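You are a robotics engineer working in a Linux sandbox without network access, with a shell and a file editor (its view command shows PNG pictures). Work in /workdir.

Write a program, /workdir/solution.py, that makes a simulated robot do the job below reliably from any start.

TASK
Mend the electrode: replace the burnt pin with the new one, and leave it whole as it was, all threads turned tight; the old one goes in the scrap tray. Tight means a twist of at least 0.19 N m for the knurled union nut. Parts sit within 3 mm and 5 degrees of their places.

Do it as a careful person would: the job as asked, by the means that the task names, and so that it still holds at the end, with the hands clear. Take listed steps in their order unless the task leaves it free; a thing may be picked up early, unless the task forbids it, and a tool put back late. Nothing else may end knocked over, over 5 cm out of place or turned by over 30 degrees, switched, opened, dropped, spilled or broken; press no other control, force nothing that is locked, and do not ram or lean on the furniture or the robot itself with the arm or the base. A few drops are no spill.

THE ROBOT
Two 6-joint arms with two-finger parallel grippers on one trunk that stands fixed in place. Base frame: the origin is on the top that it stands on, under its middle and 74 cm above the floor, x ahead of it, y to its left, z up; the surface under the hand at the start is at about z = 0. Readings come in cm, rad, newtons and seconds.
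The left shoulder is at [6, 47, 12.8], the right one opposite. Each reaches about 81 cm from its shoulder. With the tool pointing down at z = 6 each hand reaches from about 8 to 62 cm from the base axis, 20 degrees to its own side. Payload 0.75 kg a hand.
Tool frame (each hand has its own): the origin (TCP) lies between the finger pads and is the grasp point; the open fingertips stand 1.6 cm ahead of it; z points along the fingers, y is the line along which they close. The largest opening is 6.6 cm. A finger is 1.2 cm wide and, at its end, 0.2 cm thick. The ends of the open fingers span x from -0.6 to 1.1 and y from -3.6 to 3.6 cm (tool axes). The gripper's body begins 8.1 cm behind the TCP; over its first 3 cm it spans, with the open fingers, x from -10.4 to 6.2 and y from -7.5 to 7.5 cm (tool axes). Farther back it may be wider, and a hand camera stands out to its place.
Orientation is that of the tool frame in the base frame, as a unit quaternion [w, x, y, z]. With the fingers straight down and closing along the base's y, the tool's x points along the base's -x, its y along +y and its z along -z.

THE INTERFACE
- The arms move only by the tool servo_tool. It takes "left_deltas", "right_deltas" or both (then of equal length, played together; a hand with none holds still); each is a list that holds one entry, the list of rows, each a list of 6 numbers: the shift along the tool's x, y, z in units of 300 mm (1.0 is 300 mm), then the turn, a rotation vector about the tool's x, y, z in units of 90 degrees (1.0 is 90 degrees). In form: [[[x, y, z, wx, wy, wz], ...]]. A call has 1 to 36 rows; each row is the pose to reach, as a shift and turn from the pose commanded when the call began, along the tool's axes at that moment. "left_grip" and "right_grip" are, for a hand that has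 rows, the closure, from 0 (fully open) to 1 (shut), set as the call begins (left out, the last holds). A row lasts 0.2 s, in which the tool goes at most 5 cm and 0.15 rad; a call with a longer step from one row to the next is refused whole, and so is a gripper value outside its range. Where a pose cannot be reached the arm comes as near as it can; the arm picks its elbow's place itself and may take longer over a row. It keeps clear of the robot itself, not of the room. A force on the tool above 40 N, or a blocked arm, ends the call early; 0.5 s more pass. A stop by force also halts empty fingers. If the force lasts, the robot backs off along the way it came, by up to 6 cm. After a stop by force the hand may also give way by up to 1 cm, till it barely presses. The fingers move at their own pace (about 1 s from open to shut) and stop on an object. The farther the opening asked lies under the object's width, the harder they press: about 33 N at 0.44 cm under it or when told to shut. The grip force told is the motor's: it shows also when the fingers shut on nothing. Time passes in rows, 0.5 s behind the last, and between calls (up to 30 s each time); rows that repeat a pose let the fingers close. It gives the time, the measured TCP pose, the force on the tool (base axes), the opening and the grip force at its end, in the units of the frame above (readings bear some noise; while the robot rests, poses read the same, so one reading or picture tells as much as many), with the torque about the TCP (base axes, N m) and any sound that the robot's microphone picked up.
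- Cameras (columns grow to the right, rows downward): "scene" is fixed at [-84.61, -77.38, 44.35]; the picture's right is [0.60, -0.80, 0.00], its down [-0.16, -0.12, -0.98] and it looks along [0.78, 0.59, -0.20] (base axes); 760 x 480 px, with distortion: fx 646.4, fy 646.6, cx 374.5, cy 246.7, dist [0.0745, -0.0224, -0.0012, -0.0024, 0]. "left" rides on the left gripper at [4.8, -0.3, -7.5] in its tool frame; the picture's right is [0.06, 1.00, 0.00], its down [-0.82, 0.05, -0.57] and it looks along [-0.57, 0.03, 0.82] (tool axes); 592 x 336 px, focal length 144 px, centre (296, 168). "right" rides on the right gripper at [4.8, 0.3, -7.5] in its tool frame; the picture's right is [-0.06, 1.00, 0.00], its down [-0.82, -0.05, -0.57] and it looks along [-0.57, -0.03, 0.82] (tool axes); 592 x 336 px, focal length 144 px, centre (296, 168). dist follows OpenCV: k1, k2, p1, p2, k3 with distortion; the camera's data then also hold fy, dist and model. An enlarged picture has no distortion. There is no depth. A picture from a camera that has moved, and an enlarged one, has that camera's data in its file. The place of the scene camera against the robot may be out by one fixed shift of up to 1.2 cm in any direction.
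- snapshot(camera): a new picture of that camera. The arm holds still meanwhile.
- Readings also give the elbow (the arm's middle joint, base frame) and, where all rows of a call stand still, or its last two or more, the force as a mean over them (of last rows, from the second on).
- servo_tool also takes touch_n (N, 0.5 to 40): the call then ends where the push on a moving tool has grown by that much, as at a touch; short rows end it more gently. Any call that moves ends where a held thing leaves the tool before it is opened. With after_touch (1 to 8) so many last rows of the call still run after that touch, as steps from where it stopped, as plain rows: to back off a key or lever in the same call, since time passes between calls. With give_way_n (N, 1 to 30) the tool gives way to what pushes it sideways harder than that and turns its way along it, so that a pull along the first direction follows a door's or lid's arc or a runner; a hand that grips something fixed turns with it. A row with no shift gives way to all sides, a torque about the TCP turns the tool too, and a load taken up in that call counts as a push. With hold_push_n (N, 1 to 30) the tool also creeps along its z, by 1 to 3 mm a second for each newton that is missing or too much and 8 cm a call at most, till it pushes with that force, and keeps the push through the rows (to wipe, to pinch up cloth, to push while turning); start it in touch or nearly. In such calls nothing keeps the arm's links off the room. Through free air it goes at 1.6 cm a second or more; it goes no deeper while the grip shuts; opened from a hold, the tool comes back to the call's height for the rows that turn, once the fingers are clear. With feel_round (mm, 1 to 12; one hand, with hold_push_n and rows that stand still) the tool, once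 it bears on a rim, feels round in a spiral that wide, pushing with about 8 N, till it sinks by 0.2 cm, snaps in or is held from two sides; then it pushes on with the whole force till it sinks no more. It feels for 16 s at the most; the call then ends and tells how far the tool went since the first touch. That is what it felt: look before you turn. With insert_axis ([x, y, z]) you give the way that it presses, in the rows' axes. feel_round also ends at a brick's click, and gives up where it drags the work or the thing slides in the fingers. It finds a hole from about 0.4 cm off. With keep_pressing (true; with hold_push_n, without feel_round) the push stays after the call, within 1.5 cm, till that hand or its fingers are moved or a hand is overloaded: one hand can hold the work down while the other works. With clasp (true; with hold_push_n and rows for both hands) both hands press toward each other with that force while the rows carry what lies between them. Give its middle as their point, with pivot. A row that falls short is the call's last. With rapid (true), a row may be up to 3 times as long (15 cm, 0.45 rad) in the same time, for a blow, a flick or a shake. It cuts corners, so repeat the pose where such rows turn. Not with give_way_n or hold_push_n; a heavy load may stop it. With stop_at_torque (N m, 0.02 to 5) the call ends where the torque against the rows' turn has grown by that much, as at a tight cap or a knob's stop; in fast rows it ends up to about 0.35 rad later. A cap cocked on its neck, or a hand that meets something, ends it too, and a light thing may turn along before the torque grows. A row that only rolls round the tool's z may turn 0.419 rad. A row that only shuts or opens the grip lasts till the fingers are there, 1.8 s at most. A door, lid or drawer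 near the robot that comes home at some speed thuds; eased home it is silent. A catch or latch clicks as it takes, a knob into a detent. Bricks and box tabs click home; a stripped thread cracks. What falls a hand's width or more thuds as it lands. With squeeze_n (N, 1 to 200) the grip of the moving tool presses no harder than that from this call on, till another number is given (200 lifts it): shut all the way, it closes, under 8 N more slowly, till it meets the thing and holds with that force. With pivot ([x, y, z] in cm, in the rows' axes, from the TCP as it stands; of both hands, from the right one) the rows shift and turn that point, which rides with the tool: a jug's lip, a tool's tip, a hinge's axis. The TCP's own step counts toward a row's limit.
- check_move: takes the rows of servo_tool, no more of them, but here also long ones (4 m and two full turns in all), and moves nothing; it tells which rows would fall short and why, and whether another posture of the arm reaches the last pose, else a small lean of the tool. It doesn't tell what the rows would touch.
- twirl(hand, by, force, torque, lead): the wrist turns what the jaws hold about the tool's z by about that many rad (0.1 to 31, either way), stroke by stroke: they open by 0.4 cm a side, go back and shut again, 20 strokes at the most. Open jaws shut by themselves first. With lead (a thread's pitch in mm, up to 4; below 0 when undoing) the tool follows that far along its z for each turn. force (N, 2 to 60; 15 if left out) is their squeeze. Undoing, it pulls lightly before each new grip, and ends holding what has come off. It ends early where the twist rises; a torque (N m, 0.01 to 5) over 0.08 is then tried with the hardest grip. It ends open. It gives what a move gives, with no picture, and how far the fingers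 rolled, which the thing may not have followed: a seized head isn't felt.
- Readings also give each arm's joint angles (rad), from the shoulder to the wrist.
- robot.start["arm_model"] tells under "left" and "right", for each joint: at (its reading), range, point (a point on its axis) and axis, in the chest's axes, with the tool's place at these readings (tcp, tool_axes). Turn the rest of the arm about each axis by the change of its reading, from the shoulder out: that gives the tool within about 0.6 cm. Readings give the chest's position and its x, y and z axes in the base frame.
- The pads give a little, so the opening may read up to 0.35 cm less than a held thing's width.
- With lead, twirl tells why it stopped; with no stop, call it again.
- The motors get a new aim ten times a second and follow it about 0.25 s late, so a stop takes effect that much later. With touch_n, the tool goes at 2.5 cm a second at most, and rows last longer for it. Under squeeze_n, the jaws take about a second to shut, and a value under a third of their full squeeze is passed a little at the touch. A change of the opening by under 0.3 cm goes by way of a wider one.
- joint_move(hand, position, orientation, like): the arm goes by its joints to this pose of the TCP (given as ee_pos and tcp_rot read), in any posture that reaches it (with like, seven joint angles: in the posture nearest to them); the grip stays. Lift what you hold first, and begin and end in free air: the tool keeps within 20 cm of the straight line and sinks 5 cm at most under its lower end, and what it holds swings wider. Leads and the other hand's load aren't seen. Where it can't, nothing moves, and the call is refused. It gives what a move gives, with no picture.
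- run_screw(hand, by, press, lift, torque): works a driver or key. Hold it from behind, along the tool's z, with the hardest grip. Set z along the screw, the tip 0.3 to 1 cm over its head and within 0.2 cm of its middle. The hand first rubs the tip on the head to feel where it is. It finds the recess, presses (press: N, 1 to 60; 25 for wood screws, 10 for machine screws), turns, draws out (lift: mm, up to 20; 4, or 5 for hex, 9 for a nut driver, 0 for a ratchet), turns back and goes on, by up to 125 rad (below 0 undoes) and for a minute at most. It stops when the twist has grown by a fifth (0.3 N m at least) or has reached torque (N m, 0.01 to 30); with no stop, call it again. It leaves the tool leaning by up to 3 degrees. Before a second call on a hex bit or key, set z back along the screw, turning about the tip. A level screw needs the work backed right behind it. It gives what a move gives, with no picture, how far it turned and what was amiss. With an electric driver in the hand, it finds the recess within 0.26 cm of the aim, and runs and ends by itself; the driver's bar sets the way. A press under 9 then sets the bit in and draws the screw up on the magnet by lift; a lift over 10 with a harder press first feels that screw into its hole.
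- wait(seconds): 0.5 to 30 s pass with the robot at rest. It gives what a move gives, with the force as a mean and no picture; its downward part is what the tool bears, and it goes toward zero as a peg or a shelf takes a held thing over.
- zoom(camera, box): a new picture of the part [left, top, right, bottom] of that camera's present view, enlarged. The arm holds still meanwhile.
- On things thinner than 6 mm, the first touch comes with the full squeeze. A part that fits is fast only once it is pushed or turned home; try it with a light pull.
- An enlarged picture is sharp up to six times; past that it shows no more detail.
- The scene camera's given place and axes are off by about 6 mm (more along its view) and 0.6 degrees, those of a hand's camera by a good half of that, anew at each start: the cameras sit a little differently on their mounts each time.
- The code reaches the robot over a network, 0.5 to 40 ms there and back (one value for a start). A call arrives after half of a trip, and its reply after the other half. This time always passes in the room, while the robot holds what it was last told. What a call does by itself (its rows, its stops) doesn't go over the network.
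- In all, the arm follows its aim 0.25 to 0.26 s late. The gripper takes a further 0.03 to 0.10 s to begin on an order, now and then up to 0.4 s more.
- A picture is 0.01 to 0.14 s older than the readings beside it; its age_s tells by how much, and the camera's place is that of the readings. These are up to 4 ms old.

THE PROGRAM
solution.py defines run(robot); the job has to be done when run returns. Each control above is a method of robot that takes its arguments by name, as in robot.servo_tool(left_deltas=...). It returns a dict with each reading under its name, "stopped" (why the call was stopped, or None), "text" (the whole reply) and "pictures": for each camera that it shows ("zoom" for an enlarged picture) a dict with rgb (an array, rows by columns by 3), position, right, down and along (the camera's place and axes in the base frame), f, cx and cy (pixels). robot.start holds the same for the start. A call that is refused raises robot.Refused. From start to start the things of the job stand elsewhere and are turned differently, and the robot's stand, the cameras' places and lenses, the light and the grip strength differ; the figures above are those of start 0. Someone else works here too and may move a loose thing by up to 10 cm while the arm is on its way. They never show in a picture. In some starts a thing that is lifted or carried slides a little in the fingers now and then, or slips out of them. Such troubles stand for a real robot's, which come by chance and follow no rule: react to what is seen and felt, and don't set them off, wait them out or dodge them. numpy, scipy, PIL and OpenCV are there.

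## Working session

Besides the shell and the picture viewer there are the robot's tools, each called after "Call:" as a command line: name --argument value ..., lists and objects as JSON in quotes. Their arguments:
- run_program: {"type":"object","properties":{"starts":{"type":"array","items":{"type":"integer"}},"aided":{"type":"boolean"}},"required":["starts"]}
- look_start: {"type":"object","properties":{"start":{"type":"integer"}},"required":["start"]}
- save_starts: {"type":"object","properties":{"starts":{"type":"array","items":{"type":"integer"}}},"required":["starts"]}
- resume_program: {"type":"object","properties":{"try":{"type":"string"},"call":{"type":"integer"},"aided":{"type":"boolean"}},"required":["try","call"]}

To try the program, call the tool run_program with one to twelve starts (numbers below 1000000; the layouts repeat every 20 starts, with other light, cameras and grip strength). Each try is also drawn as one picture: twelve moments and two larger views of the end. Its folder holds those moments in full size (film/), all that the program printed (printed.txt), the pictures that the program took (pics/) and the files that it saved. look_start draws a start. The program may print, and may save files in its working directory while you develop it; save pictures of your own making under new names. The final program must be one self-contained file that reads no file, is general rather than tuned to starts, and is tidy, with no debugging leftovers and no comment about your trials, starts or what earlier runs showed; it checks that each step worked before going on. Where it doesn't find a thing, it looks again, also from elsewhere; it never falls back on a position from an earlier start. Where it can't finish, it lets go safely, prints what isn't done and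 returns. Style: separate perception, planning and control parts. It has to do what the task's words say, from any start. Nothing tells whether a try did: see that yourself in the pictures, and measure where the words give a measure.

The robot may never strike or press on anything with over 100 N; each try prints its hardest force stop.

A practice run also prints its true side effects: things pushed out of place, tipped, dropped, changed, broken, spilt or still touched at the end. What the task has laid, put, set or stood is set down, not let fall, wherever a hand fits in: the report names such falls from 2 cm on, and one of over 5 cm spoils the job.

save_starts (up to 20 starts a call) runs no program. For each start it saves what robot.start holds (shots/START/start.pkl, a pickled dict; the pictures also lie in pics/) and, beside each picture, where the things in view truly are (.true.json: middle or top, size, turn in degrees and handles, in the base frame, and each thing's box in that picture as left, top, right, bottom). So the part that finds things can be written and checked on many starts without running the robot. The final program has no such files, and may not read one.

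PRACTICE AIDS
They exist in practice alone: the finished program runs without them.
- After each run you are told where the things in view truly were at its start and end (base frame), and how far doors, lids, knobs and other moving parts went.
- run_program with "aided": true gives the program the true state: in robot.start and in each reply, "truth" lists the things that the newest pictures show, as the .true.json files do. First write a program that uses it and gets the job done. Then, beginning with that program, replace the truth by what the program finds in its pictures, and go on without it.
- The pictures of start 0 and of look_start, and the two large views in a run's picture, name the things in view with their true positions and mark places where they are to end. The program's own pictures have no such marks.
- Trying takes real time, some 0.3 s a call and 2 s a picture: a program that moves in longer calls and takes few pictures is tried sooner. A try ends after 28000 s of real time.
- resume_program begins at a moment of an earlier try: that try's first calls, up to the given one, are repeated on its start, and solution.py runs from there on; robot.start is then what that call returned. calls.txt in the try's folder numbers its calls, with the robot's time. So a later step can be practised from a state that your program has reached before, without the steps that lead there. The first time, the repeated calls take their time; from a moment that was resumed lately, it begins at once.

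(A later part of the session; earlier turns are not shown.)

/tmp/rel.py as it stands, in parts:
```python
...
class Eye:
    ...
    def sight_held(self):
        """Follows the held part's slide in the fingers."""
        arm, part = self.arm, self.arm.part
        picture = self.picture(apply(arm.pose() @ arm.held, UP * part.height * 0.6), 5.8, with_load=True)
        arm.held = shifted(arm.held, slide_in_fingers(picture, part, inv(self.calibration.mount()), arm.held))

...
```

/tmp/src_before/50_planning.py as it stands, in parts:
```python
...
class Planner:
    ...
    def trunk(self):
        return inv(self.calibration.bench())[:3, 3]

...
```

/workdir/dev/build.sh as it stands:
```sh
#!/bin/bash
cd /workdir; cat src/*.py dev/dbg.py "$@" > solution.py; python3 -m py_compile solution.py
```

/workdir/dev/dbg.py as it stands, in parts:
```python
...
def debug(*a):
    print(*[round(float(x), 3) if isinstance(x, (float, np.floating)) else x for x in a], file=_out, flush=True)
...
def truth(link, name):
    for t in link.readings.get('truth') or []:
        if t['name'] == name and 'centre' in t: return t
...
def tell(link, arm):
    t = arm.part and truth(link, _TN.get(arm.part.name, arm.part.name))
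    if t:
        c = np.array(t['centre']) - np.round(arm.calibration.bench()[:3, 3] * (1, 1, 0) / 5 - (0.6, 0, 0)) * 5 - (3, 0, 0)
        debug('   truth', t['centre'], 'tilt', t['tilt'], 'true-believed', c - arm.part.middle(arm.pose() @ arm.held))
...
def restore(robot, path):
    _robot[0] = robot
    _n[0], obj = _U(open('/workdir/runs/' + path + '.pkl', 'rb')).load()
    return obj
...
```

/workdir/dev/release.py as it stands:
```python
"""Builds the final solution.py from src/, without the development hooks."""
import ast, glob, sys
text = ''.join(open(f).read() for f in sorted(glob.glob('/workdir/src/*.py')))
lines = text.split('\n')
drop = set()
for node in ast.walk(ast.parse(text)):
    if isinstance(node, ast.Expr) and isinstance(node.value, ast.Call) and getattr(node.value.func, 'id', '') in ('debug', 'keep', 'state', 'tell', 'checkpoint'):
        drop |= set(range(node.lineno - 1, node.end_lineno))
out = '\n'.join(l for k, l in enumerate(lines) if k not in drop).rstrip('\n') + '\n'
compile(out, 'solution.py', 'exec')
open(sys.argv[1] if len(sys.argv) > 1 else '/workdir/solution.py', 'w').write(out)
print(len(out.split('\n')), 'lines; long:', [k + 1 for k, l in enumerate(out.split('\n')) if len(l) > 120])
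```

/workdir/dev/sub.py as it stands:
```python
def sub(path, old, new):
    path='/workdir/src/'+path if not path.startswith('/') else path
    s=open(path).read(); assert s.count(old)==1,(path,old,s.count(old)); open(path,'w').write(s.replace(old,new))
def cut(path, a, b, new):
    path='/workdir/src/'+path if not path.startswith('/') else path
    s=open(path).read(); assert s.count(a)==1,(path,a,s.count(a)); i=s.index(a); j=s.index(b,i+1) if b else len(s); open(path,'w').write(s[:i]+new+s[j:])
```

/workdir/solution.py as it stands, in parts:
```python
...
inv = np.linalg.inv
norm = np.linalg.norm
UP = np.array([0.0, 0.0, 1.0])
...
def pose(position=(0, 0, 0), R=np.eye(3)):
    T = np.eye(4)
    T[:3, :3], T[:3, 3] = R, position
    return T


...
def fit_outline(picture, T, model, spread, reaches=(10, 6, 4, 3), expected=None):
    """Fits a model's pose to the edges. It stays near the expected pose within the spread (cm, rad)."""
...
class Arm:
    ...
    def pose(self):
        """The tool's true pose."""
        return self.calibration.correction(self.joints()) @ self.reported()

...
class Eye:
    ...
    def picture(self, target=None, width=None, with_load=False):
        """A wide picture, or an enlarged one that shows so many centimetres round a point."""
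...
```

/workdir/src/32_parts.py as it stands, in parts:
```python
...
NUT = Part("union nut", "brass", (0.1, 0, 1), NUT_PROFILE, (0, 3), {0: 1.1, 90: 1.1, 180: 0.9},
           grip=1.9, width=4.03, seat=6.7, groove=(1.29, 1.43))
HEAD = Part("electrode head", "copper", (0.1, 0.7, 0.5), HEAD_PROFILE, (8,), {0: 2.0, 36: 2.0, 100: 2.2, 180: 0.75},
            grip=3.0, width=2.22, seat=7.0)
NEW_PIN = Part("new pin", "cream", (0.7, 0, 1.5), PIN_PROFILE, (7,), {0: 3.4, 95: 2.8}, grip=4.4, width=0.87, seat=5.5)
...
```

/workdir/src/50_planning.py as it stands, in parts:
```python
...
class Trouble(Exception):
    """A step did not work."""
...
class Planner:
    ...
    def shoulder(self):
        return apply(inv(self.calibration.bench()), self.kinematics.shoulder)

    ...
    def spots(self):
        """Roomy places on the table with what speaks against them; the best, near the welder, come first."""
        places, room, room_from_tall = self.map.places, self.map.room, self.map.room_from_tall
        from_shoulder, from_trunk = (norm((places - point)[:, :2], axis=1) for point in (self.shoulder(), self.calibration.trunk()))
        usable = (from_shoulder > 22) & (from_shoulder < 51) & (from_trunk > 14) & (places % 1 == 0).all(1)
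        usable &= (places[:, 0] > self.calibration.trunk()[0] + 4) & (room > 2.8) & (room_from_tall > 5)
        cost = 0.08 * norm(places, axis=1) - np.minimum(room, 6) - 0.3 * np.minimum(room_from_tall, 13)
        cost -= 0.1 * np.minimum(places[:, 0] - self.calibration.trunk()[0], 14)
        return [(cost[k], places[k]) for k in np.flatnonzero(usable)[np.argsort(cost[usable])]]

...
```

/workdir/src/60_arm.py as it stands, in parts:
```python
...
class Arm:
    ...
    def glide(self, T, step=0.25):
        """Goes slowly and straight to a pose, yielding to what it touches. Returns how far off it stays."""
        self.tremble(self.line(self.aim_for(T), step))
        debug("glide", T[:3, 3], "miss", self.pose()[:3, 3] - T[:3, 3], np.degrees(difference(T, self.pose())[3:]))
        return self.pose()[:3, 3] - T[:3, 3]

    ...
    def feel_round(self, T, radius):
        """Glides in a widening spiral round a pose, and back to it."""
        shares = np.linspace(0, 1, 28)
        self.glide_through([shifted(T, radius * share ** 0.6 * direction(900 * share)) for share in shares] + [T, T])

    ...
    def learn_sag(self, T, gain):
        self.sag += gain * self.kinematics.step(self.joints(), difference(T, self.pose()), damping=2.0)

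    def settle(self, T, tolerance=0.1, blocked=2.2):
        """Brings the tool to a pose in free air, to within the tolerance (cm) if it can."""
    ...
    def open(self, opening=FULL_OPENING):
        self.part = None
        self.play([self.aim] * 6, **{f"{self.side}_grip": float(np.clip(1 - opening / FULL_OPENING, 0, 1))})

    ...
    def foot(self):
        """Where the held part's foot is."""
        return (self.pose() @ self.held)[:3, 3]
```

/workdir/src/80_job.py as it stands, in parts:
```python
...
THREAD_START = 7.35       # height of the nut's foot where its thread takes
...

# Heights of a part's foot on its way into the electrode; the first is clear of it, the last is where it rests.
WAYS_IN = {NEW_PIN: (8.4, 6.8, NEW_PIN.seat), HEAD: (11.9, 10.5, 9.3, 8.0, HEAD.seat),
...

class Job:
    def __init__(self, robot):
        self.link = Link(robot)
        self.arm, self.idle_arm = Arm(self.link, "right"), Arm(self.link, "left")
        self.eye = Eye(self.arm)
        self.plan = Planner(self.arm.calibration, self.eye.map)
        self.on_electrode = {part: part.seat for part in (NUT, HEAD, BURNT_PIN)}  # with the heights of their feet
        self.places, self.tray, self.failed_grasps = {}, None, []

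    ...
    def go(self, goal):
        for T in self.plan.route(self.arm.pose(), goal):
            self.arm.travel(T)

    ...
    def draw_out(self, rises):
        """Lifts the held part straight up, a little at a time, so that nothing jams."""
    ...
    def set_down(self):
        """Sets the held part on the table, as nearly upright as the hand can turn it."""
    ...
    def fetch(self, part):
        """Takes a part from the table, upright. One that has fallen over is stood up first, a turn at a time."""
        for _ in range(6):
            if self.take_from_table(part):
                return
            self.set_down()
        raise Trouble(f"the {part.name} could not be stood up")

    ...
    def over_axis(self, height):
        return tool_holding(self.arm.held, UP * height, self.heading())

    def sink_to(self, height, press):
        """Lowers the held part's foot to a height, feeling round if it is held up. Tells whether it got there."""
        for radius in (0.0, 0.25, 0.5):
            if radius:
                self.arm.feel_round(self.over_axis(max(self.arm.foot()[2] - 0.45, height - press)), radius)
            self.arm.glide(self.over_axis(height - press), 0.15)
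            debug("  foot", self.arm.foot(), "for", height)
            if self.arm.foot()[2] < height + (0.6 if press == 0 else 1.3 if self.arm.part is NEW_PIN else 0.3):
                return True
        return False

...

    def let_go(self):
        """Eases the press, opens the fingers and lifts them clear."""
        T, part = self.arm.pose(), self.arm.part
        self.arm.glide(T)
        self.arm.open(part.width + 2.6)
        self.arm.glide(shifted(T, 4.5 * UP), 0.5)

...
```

```bash
cd /workdir && n=$(grep -n 'CHECKPOINT.*fitting the new pin' runs/027_start135/out.txt | cut -d: -f1); tail -n +$n runs/027_start135/out.txt | grep -E '^(screw|TROUBLE|  foot|   truth|held|seated|CHECK|shut|placing|The)' | awk '!/^screw/ && !/^shut/ || (/^screw/ && (++k%14==0 || p!~/^s/)) {print} {p=$0}' | cut -c1-110 | head -130
```

```text
CHECKPOINT 183 fitting the new pin
held electrode head 0.888 0.92 [0.   0.   0.35]
   truth [12.8, -10.0, 13.3] tilt 0 true-believed [-0.13 -0.05  0.03]
  foot [ 0.07  0.09 10.84] for 10.5
  foot [0.15 0.06 9.57] for 9.3
  foot [0.02 0.03 8.07] for 8.0
  foot [0.09 0.02 6.96] for 7.0
seated electrode head [ 0.   -0.02  7.01] 0.888
CHECKPOINT 217 fitting the head
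held union nut 0.647 0.69 [0.  0.  0.2]
   truth [12.9, -10.0, 12.6] tilt 0 true-believed [-0.08  0.03 -0.  ]
  foot [ 0.05  0.19 10.4 ] for 10.2
  foot [0.05 0.19 9.34] for 9.1
  foot [0.08 0.19 8.45] for 8.1
  foot [0.15 0.3  8.1 ] for 7.45
  foot [0.13 0.28 8.1 ] for 7.45
  foot [0.13 0.31 8.08] for 7.45
held union nut 0.449 0.536 [0.   0.   0.65]
   truth [12.9, -10.1, 12.5] tilt 16 true-believed [-0.1  -0.03 -0.04]
  foot [-0.08 -0.11 10.29] for 10.2
  foot [-0.12  0.05  9.23] for 9.1
  foot [-0.03  0.17  8.34] for 8.1
  foot [0.12 0.24 8.08] for 7.45
  foot [0.14 0.27 8.08] for 7.45
  foot [0.12 0.2  8.08] for 7.45
held union nut 0.428 0.669 [0.   0.   0.35]
   truth [12.9, -10.1, 12.8] tilt 14 true-believed [-0.06 -0.11  0.34]
  foot [ 0.08  0.08 10.36] for 10.2
  foot [ 0.03 -0.06  9.18] for 9.1
  foot [0.   0.03 8.11] for 8.1
  foot [0.1  0.26 7.74] for 7.45
screw 45.0 twist 0.06 lag -3.968 [0.34 0.2  9.97] 4.15
screw 595.0 twist 0.1 lag -2.65 [0.2  0.02 9.  ] 4.0
screw 1225.0 twist -0.02 lag -7.647 [0.1  0.06 8.82] 4.0
screw 1400.0 twist 0.01 lag -9.664 [0.06 0.11 8.69] 4.0
screw 1535.0 twist 0.0 lag -9.289 [0.21 0.06 8.69] 3.99
screw 1675.0 twist 0.02 lag -12.385 [0.12 0.07 8.55] 3.99
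screw 1815.0 twist 0.02 lag -9.821 [-0.02  0.17  8.55] 3.9
screw 1955.0 twist -0.08 lag -7.043 [0.13 0.06 8.6 ] 3.92
screw 2095.0 twist 0.02 lag -8.714 [ 0.05 -0.01  8.59] 3.92
screw 2235.0 twist 0.08 lag -9.938 [0.18 0.13 8.59] 3.94
screw 2375.0 twist 0.05 lag -12.783 [0.2  0.01 8.57] 3.93
TROUBLE the union nut does not take its thread 1102.0
placing 0 0 0 -10.293 [11.  6.  0.]
held union nut 0.203 0.306 [-0.3  0.   0. ]
held union nut 0.659 0.671 [0.  0.  0.2]
   truth [12.9, -9.9, 12.5] tilt 0 true-believed [-0.1   0.06 -0.05]
  foot [-0.01  0.23 10.5 ] for 10.2
  foot [-0.02  0.12  9.25] for 9.1
  foot [0.08 0.27 8.47] for 8.1
  foot [0.17 0.31 8.12] for 7.45
  foot [0.13 0.33 8.07] for 7.45
  foot [0.1  0.37 8.06] for 7.45
held union nut 0.397 0.5 [0.  0.  0.5]
   truth [12.9, -10.0, 12.6] tilt 17 true-believed [-0.07  0.05  0.02]
  foot [ 0.    0.12 10.48] for 10.2
  foot [-0.11  0.06  9.34] for 9.1
  foot [0.   0.24 8.31] for 8.1
  foot [0.12 0.29 8.06] for 7.45
  foot [0.11 0.28 8.05] for 7.45
  foot [0.11 0.28 8.05] for 7.45
held union nut 0.344 0.521 [0.  0.  0.8]
   truth [12.9, -10.0, 13.3] tilt 18 true-believed [-0.12  0.02  0.82]
  foot [ 0.04  0.09 10.4 ] for 10.2
  foot [-0.03  0.03  9.22] for 9.1
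  foot [-0.01  0.07  8.22] for 8.1
  foot [0.11 0.17 7.5 ] for 7.45
screw 45.0 twist 0.05 lag -11.063 [ 0.19  0.09 10.05] 4.04
screw 280.0 twist 0.07 lag -6.032 [0.07 0.02 9.14] 4.0
screw 910.0 twist -0.07 lag -10.706 [0.04 0.04 8.85] 4.0
screw 1330.0 twist 0.11 lag -13.719 [0.07 0.05 8.76] 4.0
screw 1465.0 twist -0.02 lag -13.289 [0.06 0.08 8.65] 3.99
screw 1605.0 twist 0.0 lag -13.325 [0.04 0.09 8.64] 4.0
screw 1745.0 twist -0.03 lag -17.453 [0.07 0.06 8.65] 4.0
screw 1885.0 twist -0.01 lag -15.685 [0.04 0.08 8.63] 3.98
screw 2025.0 twist 0.05 lag -17.549 [0.05 0.02 8.54] 3.89
screw 2165.0 twist -0.01 lag -15.708 [-0.    0.1   8.58] 3.93
screw 2305.0 twist 0.07 lag -18.278 [0.23 0.1  8.58] 3.92
screw 2445.0 twist 0.08 lag -17.361 [0.07 0.   8.6 ] 3.92
TROUBLE the union nut does not take its thread 1820.0
placing 0 0 0 -10.333 [11.  5.  0.]
held union nut 0.321 0.305 [-0.3  0.   0. ]
held union nut 0.655 0.641 [0.  0.  0.2]
   truth [12.9, -10.0, 12.4] tilt 0 true-believed [-0.05  0.09 -0.11]
  foot [ 0.06  0.14 10.46] for 10.2
  foot [-0.02  0.13  9.34] for 9.1
  foot [0.09 0.24 8.45] for 8.1
  foot [0.19 0.34 8.14] for 7.45
  foot [0.18 0.37 8.09] for 7.45
  foot [0.15 0.32 8.09] for 7.45
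held union nut 0.392 0.61 [0.  0.  0.5]
   truth [12.8, -10.1, 13.1] tilt 15 true-believed [-0.15 -0.05  0.55]
  foot [ 0.01 -0.12 10.15] for 10.2
  foot [ 0.1  -0.03  9.18] for 9.1
  foot [ 0.02 -0.03  8.19] for 8.1
  foot [0.14 0.26 7.62] for 7.45
screw 45.0 twist 0.1 lag -18.943 [ 0.31  0.13 10.18] 4.04
screw 595.0 twist -0.05 lag -15.657 [0.   0.   9.03] 4.0
screw 1225.0 twist 0.01 lag -16.538 [ 0.11 -0.06  9.  ] 4.02
screw 1400.0 twist -0.07 lag -20.202 [0.06 0.04 8.55] 3.99
screw 1535.0 twist 0.12 lag -18.439 [-0.01  0.07  8.62] 3.98
screw 1675.0 twist 0.04 lag -15.731 [0.05 0.04 8.61] 3.99
screw 1815.0 twist 0.03 lag -18.188 [0.04 0.01 8.52] 3.89
screw 1955.0 twist -0.01 lag -18.637 [-0.    0.03  8.55] 3.9
screw 2095.0 twist 0.0 lag -21.309 [0.04 0.1  8.5 ] 3.9
screw 2235.0 twist 0.01 lag -23.273 [0.07 0.08 8.62] 3.98
screw 2375.0 twist 0.04 lag -21.932 [0.06 0.11 8.63] 4.0
TROUBLE the union nut does not take its thread 2483.0
placing 0 0 0 -10.329 [11.  5.  0.]
held union nut 0.203 0.324 [-0.6  0.   0. ]
held union nut 0.673 0.667 [0.  0.  0.2]
   truth [12.9, -10.0, 12.6] tilt 0 true-believed [-0.05  0.   -0.05]
  foot [-0.06  0.05 10.28] for 10.2
  foot [-0.08  0.07  9.18] for 9.1
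  foot [0.03 0.09 8.29] for 8.1
  foot [0.13 0.05 7.37] for 7.45
screw 45.0 twist -0.04 lag -21.068 [0.21 0.09 9.48] 4.15
screw 280.0 twist 0.04 lag -21.59 [ 0.15 -0.01  9.19] 4.15
screw 910.0 twist -0.01 lag -21.69 [ 0.09 -0.07  8.91] 4.15
screw 1330.0 twist 0.06 lag -23.384 [0.15 0.01 8.69] 4.15
screw 1431.0 twist 0.263 lag -30.321 [0.1  0.02 8.63] 4.15
screw 1452.0 twist 0.433 lag -33.723 [0.12 0.03 8.66] 4.04
seated union nut [-0.    0.01  6.62] 0.839
CHECKPOINT 1291 tightening the union nut
```

```bash
cd /workdir && cat > /tmp/e3.py <<'EOF'
exec(open('/workdir/dev/sub.py').read())
J='80_job.py'
cut(J,"# Heights of a part's foot on its way",'class Job:','''# Heights of a part's foot on its way into the electrode: through free air, in touch with it, and at rest.
WAYS_IN = {NEW_PIN: ((10.2, 9.4, 8.7, 8.0), (6.9,), NEW_PIN.seat),
           HEAD: ((13.7, 12.9, 12.2, 11.5), (10.5, 9.3, 8.0), HEAD.seat),
           NUT: ((11.6, 10.8, 10.0, 9.3, 8.6), (7.6,), THREAD_START + 0.1)}


''')
cut(J,'    def sink_to(self','    def let_go','''    def sink_to(self, height, enough):
        """Lowers the held part's foot toward a height, feeling round if it is held up. Tells whether it sank enough."""
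        for radius in (0.0, 0.2, 0.35, 0.5):
            if radius:
                self.arm.feel_round(self.over_axis(max(self.arm.foot()[2] - 0.4, height)), radius)
            self.arm.glide(self.over_axis(height), 0.15)
            debug("  foot", self.arm.foot(), "for", height)
            if self.arm.foot()[2] < enough:
                return True
        return False

    def insert(self):
        """Puts the held part on the electrode's axis, as far down as it goes without turning."""
        part = self.arm.part
        free, guided, rest = WAYS_IN[part]
        self.go(self.over_axis(free[0] + 0.5))
        self.eye.sight_held()
        self.arm.settle(self.over_axis(free[0]), 0.15)
        tell(self.link, self.arm)
        for height in free[1:]:  # the hand trails differently on its way down than at rest
            self.arm.glide(self.over_axis(height), 0.15)
            debug("  free", self.arm.foot(), "for", height)
            self.arm.learn_sag(self.over_axis(height), 0.6)
        sunk = all(self.sink_to(height, height + 0.3 + 0.2 * (part is not NUT)) for height in guided)
        sunk = sunk and self.sink_to(rest - 0.4, rest + 0.3)
        if not sunk and (part is NUT or self.arm.foot()[2] > rest + 1.2):
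            self.arm.glide(self.over_axis(free[0] + 0.5))
            raise Trouble(f"the {part.name} does not go into its place")
        self.on_electrode[part] = rest

''')
EOF
python3 /tmp/e3.py && cat > dev/y3.py <<'EOF'
def run(robot):
    job = restore(robot, RESUME); arm = job.arm
    arm.link.readings.update(robot.start)
    for k in range(5):
        try:
            if not arm.part: job.fetch(NUT)
            job.insert()
            job.eye.sight_held(); t = truth(job.link, 'knurled union nut'); print('RESULT', t['centre'], t['tilt'])
            job.draw_out((1.2, 2.6, 5.0))
        except Trouble as t:
            print('trouble', t); debug('TROUBLE', t)
        if arm.part and k % 2: job.set_down()
EOF
echo "RESUME='027_start135/ck217'" > /tmp/r.py; dev/build.sh dev/y3.py /tmp/r.py
```

```text
(no output)
```

Call:
resume_program --try "027_start135" --call 217 --aided true

```text
start 135: the program ran to its end; ended at 735 s after 144 calls; force stops 0; side effects: nutw nut is still touched; picture: runs/028_start135/film.png
truly, at the start (base frame, cm): new pin middle [22.8, -15.7, 2.9], turned -69.0 degrees; electrode head middle [13.0, -10.0, 8.4], turned -90.0 degrees; knurled union nut middle [13.0, -10.0, 7.7], turned -90.0 degrees; burnt pin middle [13.0, -10.0, 8.4], turned -90.0 degrees; scrap tray top [13.5, 12.5, 0.4], turned -87.0 degrees; pin stand middle [12.5, -26.5, 1.0], turned -90.0 degrees; leaflet middle [45.8, -6.7, 13.3], turned -100.0 degrees
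truly, at the end (base frame, cm): new pin middle [13.0, -10.0, 8.4], turned -51.0 degrees; electrode head middle [13.0, -10.0, 8.4], turned -94.0 degrees; knurled union nut middle [13.0, -10.0, 13.3], turned 52.0 degrees; burnt pin middle [13.1, 10.6, 1.1], turned 11.0 degrees; scrap tray top [13.5, 12.5, 0.4], turned -87.0 degrees; pin stand middle [12.5, -26.5, 1.0], turned -90.0 degrees; scrap tray middle [13.5, 12.5, 1.5], turned -87.0 degrees; leaflet middle [45.8, -6.7, 13.3], turned -100.0 degrees
RESULT [13.0, -10.0, 8.3] 0
RESULT [13.0, -10.0, 8.3] 0
RESULT [13.0, -10.0, 8.3] 0
RESULT [13.0, -10.0, 8.3] 0
RESULT [13.0, -10.0, 8.3] 0
```

```bash
cd /workdir && d=$(ls -d runs/028*); grep -E '^(TROUBLE|  foot|  free|   truth|held)' $d/out.txt | cut -c1-110
```

```text
held union nut 0.676 0.639 [0.  0.  0.2]
   truth [13.0, -9.9, 12.6] tilt 1 true-believed [-0.08  0.06 -0.13]
  free [-0.09 -0.19 10.81] for 10.8
  free [-0.05  0.01  9.93] for 10.0
  free [0.06 0.05 9.3 ] for 9.3
  free [-0.01  0.04  8.55] for 8.6
  foot [0.08 0.   7.54] for 7.6
  foot [ 0.1  -0.05  7.39] for 7.05
held union nut 0.636 0.622 [0.  0.  0.2]
held union nut 0.667 0.681 [0.  0.  0.2]
   truth [12.9, -9.9, 12.6] tilt 1 true-believed [-0.07  0.03 -0.08]
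  free [-0.    0.09 10.98] for 10.8
  free [ 0.05 -0.01 10.05] for 10.0
  free [0.06 0.12 9.38] for 9.3
  free [ 0.   -0.1   8.51] for 8.6
  foot [0.07 0.05 7.75] for 7.6
  foot [ 0.12 -0.03  7.39] for 7.05
held union nut 0.544 0.615 [0.  0.  0.2]
held union nut 0.783 0.748 [0.  0.  0.2]
held union nut 0.555 0.66 [0.  0.  0.2]
   truth [12.9, -9.9, 12.5] tilt 0 true-believed [-0.12 -0.01 -0.04]
  free [-0.   -0.07 10.8 ] for 10.8
  free [-0.08 -0.01  9.94] for 10.0
  free [0.03 0.07 9.41] for 9.3
  free [ 0.01 -0.11  8.63] for 8.6
  foot [0.08 0.08 7.5 ] for 7.6
  foot [0.1  0.01 7.39] for 7.05
held union nut 0.417 0.62 [0.  0.  0.2]
held union nut 0.655 0.671 [0.  0.  0.2]
   truth [12.9, -10.0, 12.6] tilt 0 true-believed [-0.07 -0.03  0.08]
  free [-0.03 -0.03 10.84] for 10.8
  free [-0.03 -0.15 10.02] for 10.0
  free [0.1  0.11 9.45] for 9.3
  free [0.03 0.13 8.65] for 8.6
  foot [ 0.07 -0.09  7.46] for 7.6
  foot [ 0.09 -0.02  7.22] for 7.05
held union nut 0.622 0.594 [0.  0.  0.2]
held union nut 0.773 0.692 [0.  0.  0.2]
held union nut 0.653 0.653 [0.  0.  0.2]
   truth [12.9, -10.1, 12.7] tilt 0 true-believed [-0.13 -0.02 -0.09]
  free [-0.02 -0.05 10.87] for 10.8
  free [-0.08 -0.03  9.98] for 10.0
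  free [0.03 0.1  9.35] for 9.3
  free [ 0.11 -0.13  8.54] for 8.6
  foot [0.08 0.11 7.74] for 7.6
  foot [0.12 0.03 7.38] for 7.05
held union nut 0.424 0.593 [0.   0.   0.35]
```

```bash
cd /workdir && ls runs | tail -3 && python3 dev/release.py /tmp/rel.py && awk 'length>120 {print FILENAME": "FNR": "$0}' src/*.py | grep -v debug | cut -c1-200; sed -n '/^def height_on_axis/,/^def resting_pose/p' src/35_finding.py
```

```text
027_start144
027_start145
028_start135
1826 lines; long: [666, 1060]
src/35_finding.py: 172:         return fit_outline(picture, inv(picture.camera) @ pose(height * UP), outline, (0.03, 0.03, 0.1, 0.01, 0.01, 0.01), (6, 4, 3))
src/50_planning.py: 242:         from_shoulder, from_trunk = (norm((places - point)[:, :2], axis=1) for point in (self.shoulder(), self.calibration.trunk()))
def height_on_axis(picture, part):
    """The height of the foot of a part that sits upright on the electrode, or None."""
    beneath = [(1.5, 4.0, 7.5)] + [(0.5, 7.5, 11.2)] * (part in (HEAD, NUT)) + [(1.2, 7.5, 9.7)] * (part is NUT)

    def fit(height):
        def outline(eye):
            rows = part.outline(eye)
            return rows[~behind_cylinders(rows[:, :3] + height * UP, eye + height * UP, beneath)]
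        return fit_outline(picture, inv(picture.camera) @ pose(height * UP), outline, (0.03, 0.03, 0.1, 0.01, 0.01, 0.01), (6, 4, 3))

    best = max((fit(part.seat + rise) for rise in np.arange(-0.2, 2.5, 0.2)), key=lambda fit: fit.share)
    debug("seated", part.name, (picture.camera @ best.T)[:3, 3], best.share)
    return (picture.camera @ best.T)[2, 3] if best.share > {NEW_PIN: 0.4, BURNT_PIN: 0.8}.get(part, 0.62) else None


def resting_pose(picture, part, blob):
```

```bash
cd /workdir && cat > /tmp/e4.py <<'EOF'
exec(open('/workdir/dev/sub.py').read())
sub('35_finding.py','''        return fit_outline(picture, inv(picture.camera) @ pose(height * UP), outline, (0.03, 0.03, 0.1, 0.01, 0.01, 0.01), (6, 4, 3))
''','''        spread = (0.03, 0.03, 0.1, 0.01, 0.01, 0.01)
        return fit_outline(picture, inv(picture.camera) @ pose(height * UP), outline, spread, (6, 4, 3))
''')
sub('50_planning.py','''        from_shoulder, from_trunk = (norm((places - point)[:, :2], axis=1) for point in (self.shoulder(), self.calibration.trunk()))
''','''        trunk = self.calibration.trunk()
        from_shoulder, from_trunk = (norm((places - point)[:, :2], axis=1) for point in (self.shoulder(), trunk))
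''')
sub('50_planning.py','(places[:, 0] > self.calibration.trunk()[0] + 4)','(places[:, 0] > trunk[0] + 4)')
sub('50_planning.py','np.minimum(places[:, 0] - self.calibration.trunk()[0], 14)','np.minimum(places[:, 0] - trunk[0], 14)')
EOF
python3 /tmp/e4.py && python3 dev/release.py && cp solution.py /tmp/release_v1.py && grep -c 'debug\|truth\|open(' solution.py; grep -n 'debug\|truth\|pickle' solution.py
```

```text
1828 lines; long: []
17
```

Call:
run_program --starts '[200,201,202,203,204,205,206,207,208,209]'

```text
start 200: the program ran to its end; ended at 819 s after 390 calls; force stops 0; side effects: none; picture: runs/029_start200/film.png
truly, at the start (base frame, cm): new pin middle [18.1, -18.8, 2.9], turned -78.0 degrees; electrode head middle [8.0, -10.0, 8.4], turned -90.0 degrees; knurled union nut middle [8.0, -10.0, 7.7], turned -90.0 degrees; burnt pin middle [8.0, -10.0, 8.4], turned -90.0 degrees; scrap tray top [8.5, 12.5, 0.4], turned -87.0 degrees; pin stand middle [7.5, -26.5, 1.0], turned -90.0 degrees
truly, at the end (base frame, cm): new pin middle [8.0, -10.0, 8.4], turned -179.0 degrees; electrode head middle [8.0, -10.0, 8.4], turned -94.0 degrees; knurled union nut middle [8.0, -10.0, 7.7], turned 41.0 degrees; burnt pin middle [8.1, 10.3, 1.1], turned 9.0 degrees; scrap tray top [8.5, 12.5, 0.4], turned -87.0 degrees; pin stand middle [7.5, -26.5, 1.0], turned -90.0 degrees; leaflet middle [33.1, -1.4, 13.3], turned -91.0 degrees; scrap tray middle [8.5, 12.5, 1.5], turned -87.0 degrees
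The union nut is tight: the wrist read 0.56 N m.
The electrode is mended.

start 201: the program ran to its end; ended at 809 s after 387 calls; force stops 0; side effects: none; picture: runs/029_start201/film.png
truly, at the start (base frame, cm): new pin middle [22.1, -18.8, 2.9], turned 74.0 degrees; electrode head middle [13.0, -5.0, 8.4], turned -90.0 degrees; knurled union nut middle [13.0, -5.0, 7.7], turned -90.0 degrees; burnt pin middle [13.0, -5.0, 8.4], turned -90.0 degrees; scrap tray top [13.5, 17.5, 0.4], turned -87.0 degrees; leaflet middle [45.1, 1.0, 13.3], turned -92.0 degrees; scrap tray middle [13.5, 17.5, 1.5], turned -87.0 degrees; pin stand middle [12.5, -21.5, 1.0], turned -90.0 degrees
truly, at the end (base frame, cm): new pin middle [13.0, -5.0, 8.4], turned 94.0 degrees; electrode head middle [13.0, -5.0, 8.4], turned -39.0 degrees; knurled union nut middle [13.0, -5.0, 7.7], turned 66.0 degrees; burnt pin middle [13.3, 15.7, 1.1], turned 17.0 degrees; scrap tray top [13.5, 17.5, 0.4], turned -87.0 degrees; pin stand middle [12.5, -21.5, 1.0], turned -90.0 degrees; scrap tray middle [13.5, 17.5, 1.5], turned -87.0 degrees; leaflet middle [45.1, 1.0, 13.3], turned -92.0 degrees
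The union nut is tight: the wrist read 0.45 N m.
The electrode is mended.

start 202: the program ran to its end; ended at 790 s after 371 calls; force stops 0; side effects: none; picture: runs/029_start202/film.png
truly, at the start (base frame, cm): new pin middle [22.8, -8.3, 2.9], turned 165.0 degrees; electrode head middle [13.0, -10.0, 8.4], turned -90.0 degrees; knurled union nut middle [13.0, -10.0, 7.7], turned -90.0 degrees; burnt pin middle [13.0, -10.0, 8.4], turned -90.0 degrees; scrap tray top [13.5, 12.5, 0.4], turned -87.0 degrees; leaflet middle [40.8, -8.4, 13.3], turned -91.0 degrees; pin stand middle [12.5, -26.5, 1.0], turned -90.0 degrees
truly, at the end (base frame, cm): new pin middle [13.0, -10.0, 8.4], turned -179.0 degrees; electrode head middle [13.0, -10.0, 8.4], turned -87.0 degrees; knurled union nut middle [13.0, -10.0, 7.7], turned -105.0 degrees; burnt pin middle [13.9, 10.7, 1.1], turned 20.0 degrees; scrap tray top [13.5, 12.5, 0.4], turned -87.0 degrees; pin stand middle [12.5, -26.5, 1.0], turned -90.0 degrees; leaflet middle [40.8, -8.4, 13.3], turned -91.0 degrees; scrap tray middle [13.5, 12.5, 1.5], turned -87.0 degrees
Trouble: the union nut is no longer where it was.
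The union nut is tight: the wrist read 0.57 N m.
The electrode is mended.

start 203: the program ran to its end; ended at 825 s after 388 calls; force stops 1, the hardest at 40 N; side effects: none; picture: runs/029_start203/film.png
truly, at the start (base frame, cm): new pin middle [8.2, -33.5, 2.9], turned -41.0 degrees; electrode head middle [8.0, -10.0, 8.4], turned -90.0 degrees; knurled union nut middle [8.0, -10.0, 7.7], turned -90.0 degrees; burnt pin middle [8.0, -10.0, 8.4], turned -90.0 degrees; scrap tray top [8.5, 12.5, 0.4], turned -87.0 degrees; pin stand middle [7.5, -26.5, 1.0], turned -90.0 degrees
truly, at the end (base frame, cm): new pin middle [8.0, -10.0, 8.4], turned -37.0 degrees; electrode head middle [8.0, -10.0, 8.4], turned -57.0 degrees; knurled union nut middle [8.0, -10.0, 7.7], turned 87.0 degrees; burnt pin middle [8.7, 10.2, 1.1], turned 27.0 degrees; scrap tray top [8.5, 12.5, 0.4], turned -87.0 degrees; pin stand middle [7.5, -26.5, 1.0], turned -90.0 degrees; scrap tray middle [8.5, 12.5, 1.5], turned -87.0 degrees; leaflet middle [42.8, 0.2, 13.3], turned -91.0 degrees
Trouble: the right arm was stopped: stopped in row 10 (right hand): the force on the tool passed its limit at 40 N (the readings are from after the stop); the commanded pose is now the measured one.
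The union nut is tight: the wrist read 0.52 N m.
The electrode is mended.

start 204: the program ran to its end; ended at 763 s after 366 calls; force stops 0; side effects: none; picture: runs/029_start204/film.png
truly, at the start (base frame, cm): new pin middle [3.9, -26.7, 2.9], turned -141.0 degrees; electrode head middle [13.0, -10.0, 8.4], turned -90.0 degrees; knurled union nut middle [13.0, -10.0, 7.7], turned -90.0 degrees; burnt pin middle [13.0, -10.0, 8.4], turned -90.0 degrees; scrap tray top [13.5, 12.5, 0.4], turned -87.0 degrees; leaflet middle [44.4, -7.1, 13.3], turned -69.0 degrees; pin stand middle [12.5, -26.5, 1.0], turned -90.0 degrees
truly, at the end (base frame, cm): new pin middle [13.0, -10.0, 8.4], turned -159.0 degrees; electrode head middle [13.0, -10.0, 8.4], turned -90.0 degrees; knurled union nut middle [13.0, -10.0, 7.7], turned -122.0 degrees; burnt pin middle [13.2, 10.6, 1.1], turned 48.0 degrees; scrap tray top [13.5, 12.5, 0.4], turned -87.0 degrees; pin stand middle [12.5, -26.5, 1.0], turned -90.0 degrees; leaflet middle [44.4, -7.1, 13.3], turned -69.0 degrees; scrap tray middle [13.5, 12.5, 1.5], turned -87.0 degrees
The union nut is tight: the wrist read 0.55 N m.
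The electrode is mended.

start 205: the program ran to its end; ended at 830 s after 437 calls; force stops 15, the hardest at 60 N; side effects: nutw nut is still touched; picture: runs/029_start205/film.png
truly, at the start (base frame, cm): new pin middle [1.6, -22.3, 2.9], turned -176.0 degrees; electrode head middle [8.0, -10.0, 8.4], turned -90.0 degrees; knurled union nut middle [8.0, -10.0, 7.7], turned -90.0 degrees; burnt pin middle [8.0, -10.0, 8.4], turned -90.0 degrees; leaflet middle [38.1, -13.9, 13.3], turned -107.0 degrees; pin stand middle [7.5, -26.5, 1.0], turned -90.0 degrees
truly, at the end (base frame, cm): new pin middle [8.0, -10.0, 8.4], turned 169.0 degrees; electrode head middle [8.0, -10.0, 8.4], turned 32.0 degrees; knurled union nut middle [47.8, -45.6, 15.4], turned 162.0 degrees; burnt pin middle [8.4, 10.2, 1.1], turned 155.0 degrees; leaflet middle [38.1, -13.9, 13.3], turned -107.0 degrees
rom after the stop); the commanded pose is now the measured one.
Trouble: the right arm was stopped: stopped in row 4 (right hand): the force on the tool passed its limit at 46 N (the readings are from after the stop); the commanded pose is now the measured one.
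Trouble: the right arm was stopped: stopped in row 4 (right hand): the force on the tool passed its limit at 46 N (the readings are from after the stop); the commanded pose is now the measured one.
Trouble: the right arm was stopped: stopped in row 4 (right hand): the force on the tool passed its limit at 46 N (the readings are from after the stop); the commanded pose is now the measured one.
Trouble: the right arm was stopped: stopped in row 4 (right hand): the force on the tool passed its limit at 40 N (the readings are from after the stop); the commanded pose is now the measured one.
Trouble: the right arm was stopped: stopped in row 4 (right hand): the force on the tool passed its limit at 46 N (the readings are from after the stop); the commanded pose is now the measured one.
Trouble: the right arm was stopped: stopped in row 4 (right hand): the force on the tool passed its limit at 50 N (the readings are from after the stop); the commanded pose is now the measured one.
Trouble: the right arm was stopped: stopped in row 4 (right hand): the force on the tool passed its limit at 52 N (the readings are from after the stop); the commanded pose is now the measured one.
Trouble: the right arm was stopped: stopped in row 4 (right hand): the force on the tool passed its limit at 58 N (the readings are from after the stop); the commanded pose is now the measured one.
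Trouble: the right arm was stopped: stopped in row 4 (right hand): the force on the tool passed its limit at 45 N (the readings are from after the stop); the commanded pose is now the measured one.
Trouble: the right arm was stopped: stopped in row 4 (right hand): the force on the tool passed its limit at 50 N (the readings are from after the stop); the commanded pose is now the measured one.
Trouble: the right arm was stopped: stopped in row 4 (right hand): the force on the tool passed its limit at 47 N (the readings are from after the stop); the commanded pose is now the measured one.
Trouble: the right arm was stopped: stopped in row 4 (right hand): the force on the tool passed its limit at 58 N (the readings are from after the stop); the commanded pose is now the measured one.
Not done: tightening the union nut, taking the hand clear.

start 206: the program ran to its end; ended at 794 s after 370 calls; force stops 0; side effects: none; picture: runs/029_start206/film.png
truly, at the start (base frame, cm): new pin middle [21.6, -22.5, 2.9], turned -117.0 degrees; electrode head middle [13.0, -10.0, 8.4], turned -90.0 degrees; knurled union nut middle [13.0, -10.0, 7.7], turned -90.0 degrees; burnt pin middle [13.0, -10.0, 8.4], turned -90.0 degrees; scrap tray top [13.5, 12.5, 0.4], turned -87.0 degrees; pin stand middle [12.5, -26.5, 1.0], turned -90.0 degrees; leaflet middle [40.9, -10.6, 13.3], turned -84.0 degrees
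truly, at the end (base frame, cm): new pin middle [13.0, -10.0, 8.4], turned -93.0 degrees; electrode head middle [13.0, -10.0, 8.4], turned -17.0 degrees; knurled union nut middle [13.0, -10.0, 7.7], turned 25.0 degrees; burnt pin middle [13.4, 10.6, 1.1], turned 16.0 degrees; scrap tray top [13.5, 12.5, 0.4], turned -87.0 degrees; pin stand middle [12.5, -26.5, 1.0], turned -90.0 degrees; leaflet middle [40.9, -10.6, 13.3], turned -84.0 degrees; scrap tray middle [13.5, 12.5, 1.5], turned -87.0 degrees
Trouble: the electrode head is no longer where it was.
The union nut is tight: the wrist read 0.64 N m.
The electrode is mended.

start 207: the program ran to its end; ended at 820 s after 373 calls; force stops 0; side effects: none; picture: runs/029_start207/film.png
truly, at the start (base frame, cm): new pin middle [17.3, -19.6, 2.9], turned 48.0 degrees; electrode head middle [13.0, 0.0, 8.4], turned -90.0 degrees; knurled union nut middle [13.0, 0.0, 7.7], turned -90.0 degrees; burnt pin middle [13.0, 0.0, 8.4], turned -90.0 degrees; leaflet middle [37.9, -1.8, 13.3], turned -71.0 degrees; scrap tray middle [13.5, 22.5, 1.5], turned -87.0 degrees; pin stand middle [12.5, -16.5, 1.0], turned -90.0 degrees
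truly, at the end (base frame, cm): new pin middle [13.0, 0.0, 8.4], turned 78.0 degrees; electrode head middle [13.0, 0.0, 8.4], turned -62.0 degrees; knurled union nut middle [13.0, 0.0, 7.7], turned 63.0 degrees; burnt pin middle [13.6, 20.4, 1.1], turned 20.0 degrees; scrap tray top [13.5, 22.5, 0.4], turned -87.0 degrees; leaflet middle [37.9, -1.8, 13.3], turned -71.0 degrees; pin stand middle [12.5, -16.5, 1.0], turned -90.0 degrees; scrap tray middle [13.5, 22.5, 1.5], turned -87.0 degrees
The union nut is tight: the wrist read 0.46 N m.
The electrode is mended.

start 208: the program ran to its end; ended at 1012 s after 490 calls; force stops 0; side effects: none; picture: runs/029_start208/film.png
truly, at the start (base frame, cm): new pin middle [11.5, -4.1, 2.9], turned 36.0 degrees; electrode head middle [23.0, -10.0, 8.4], turned -90.0 degrees; knurled union nut middle [23.0, -10.0, 7.7], turned -90.0 degrees; burnt pin middle [23.0, -10.0, 8.4], turned -90.0 degrees; scrap tray top [23.5, 12.5, 0.4], turned -87.0 degrees; leaflet middle [48.9, -14.7, 13.3], turned -105.0 degrees; scrap tray middle [23.5, 12.5, 1.5], turned -87.0 degrees; pin stand middle [22.5, -26.5, 1.0], turned -90.0 degrees
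truly, at the end (base frame, cm): new pin middle [23.0, -10.0, 8.4], turned 19.0 degrees; electrode head middle [14.5, -22.6, 1.4], turned -15.0 degrees; knurled union nut middle [12.1, -13.2, 1.0], turned 64.0 degrees; burnt pin middle [23.2, 10.5, 1.1], turned -9.0 degrees; scrap tray top [23.5, 12.5, 0.4], turned -87.0 degrees; pin stand middle [22.5, -26.5, 1.0], turned -90.0 degrees; leaflet middle [48.9, -14.7, 13.3], turned -105.0 degrees; scrap tray middle [23.5, 12.5, 1.5], turned -87.0 degrees
Trouble: the electrode head was not found.
Trouble: the electrode head was not found.
Trouble: the electrode head was not found.
Trouble: the electrode head was not found.
Trouble: the fingers did not get the electrode head.
Trouble: the fingers did not get the electrode head.
Trouble: the fingers did not get the electrode head.
Trouble: the fingers did not get the electrode head.
Trouble: the fingers did not get the electrode head.
Trouble: the fingers did not get the electrode head.
Trouble: the fingers did not get the electrode head.
Trouble: the fingers did not get the electrode head.
Not done: fitting the head, tightening the union nut.

start 209: the program ran to its end; ended at 862 s after 416 calls; force stops 0; side effects: none; picture: runs/029_start209/film.png
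truly, at the start (base frame, cm): new pin middle [7.5, -16.7, 2.9], turned -116.0 degrees; electrode head middle [23.0, -10.0, 8.4], turned -90.0 degrees; knurled union nut middle [23.0, -10.0, 7.7], turned -90.0 degrees; burnt pin middle [23.0, -10.0, 8.4], turned -90.0 degrees; scrap tray top [23.5, 12.5, 0.4], turned -87.0 degrees; pin stand middle [22.5, -26.5, 1.0], turned -90.0 degrees; leaflet middle [56.0, -1.8, 13.3], turned -91.0 degrees
truly, at the end (base frame, cm): new pin middle [23.0, -10.0, 8.4], turned -138.0 degrees; electrode head middle [23.0, -10.0, 8.4], turned -16.0 degrees; knurled union nut middle [23.0, -10.0, 7.7], turned 49.0 degrees; burnt pin middle [22.5, 10.5, 1.1], turned -13.0 degrees; scrap tray top [23.5, 12.5, 0.4], turned -87.0 degrees; pin stand middle [22.5, -26.5, 1.0], turned -90.0 degrees; scrap tray middle [23.5, 12.5, 1.5], turned -87.0 degrees; leaflet middle [56.0, -1.8, 13.3], turned -91.0 degrees
Trouble: the electrode head slipped out of the fingers.
Trouble: the electrode head is no longer where it was.
The union nut is tight: the wrist read 0.66 N m.
The electrode is mended.
```

```bash
cd /workdir; cut -c1-140 runs/029_start205/printed.txt | head -8; ls runs/029_start205/pics | tail -24 | tr '\n' ' '; tail -75 runs/029_start205/calls.txt | head -50 | tr '\n' ';'
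```

```text
Trouble: the electrode head slipped out of the fingers.
Trouble: the union nut slipped out of the fingers.
Trouble: the right arm was stopped: stopped in row 3 (right hand): the force on the tool passed its limit at 60 N (the readings are from aft
Trouble: the right arm was stopped: stopped in row 4 (right hand): the force on the tool passed its limit at 52 N (the readings are from aft
Trouble: the right arm was stopped: stopped in row 4 (right hand): the force on the tool passed its limit at 45 N (the readings are from aft
Trouble: the right arm was stopped: stopped in row 4 (right hand): the force on the tool passed its limit at 46 N (the readings are from aft
Trouble: the right arm was stopped: stopped in row 4 (right hand): the force on the tool passed its limit at 46 N (the readings are from aft
Trouble: the right arm was stopped: stopped in row 4 (right hand): the force on the tool passed its limit at 46 N (the readings are from aft
457_right.json 457_right.png 458_zoom.json 458_zoom.png 462_right.json 462_right.png 463_zoom.json 463_zoom.png 467_right.json 467_right.png 468_zoom.json 468_zoom.png 472_right.json 472_right.png 473_zoom.json 473_zoom.png 477_right.json 477_right.png 478_zoom.json 478_zoom.png 483_right.json 483_right.png 484_zoom.json 484_zoom.png 363 758.9 s servo_tool;364 758.9 s snapshot;365 759.0 s zoom;366 760.2 s servo_tool;367 762.2 s wait;368 763.8 s servo_tool;369 763.8 s snapshot;370 763.8 s zoom;371 765.3 s servo_tool;372 767.3 s wait;373 768.6 s servo_tool;374 768.6 s snapshot;375 768.7 s zoom;376 770.1 s servo_tool;377 772.1 s wait;378 773.4 s servo_tool;379 773.4 s snapshot;380 773.5 s zoom;381 774.9 s servo_tool;382 777.0 s wait;383 778.3 s servo_tool;384 778.3 s snapshot;385 778.3 s zoom;386 779.8 s servo_tool;387 781.8 s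 wait;388 783.1 s servo_tool;389 783.1 s snapshot;390 783.2 s zoom;391 784.6 s servo_tool;392 786.6 s wait;393 787.9 s servo_tool;394 787.9 s snapshot;395 788.0 s zoom;396 789.4 s servo_tool;397 791.4 s wait;398 792.7 s servo_tool;399 792.7 s snapshot;400 792.8 s zoom;401 794.2 s servo_tool;402 796.2 s wait;403 797.6 s servo_tool;404 797.6 s snapshot;405 797.6 s zoom;406 799.1 s servo_tool;407 801.1 s wait;408 802.5 s servo_tool;409 802.5 s snapshot;410 802.5 s zoom;411 804.0 s servo_tool;412 806.0 s wait;
```

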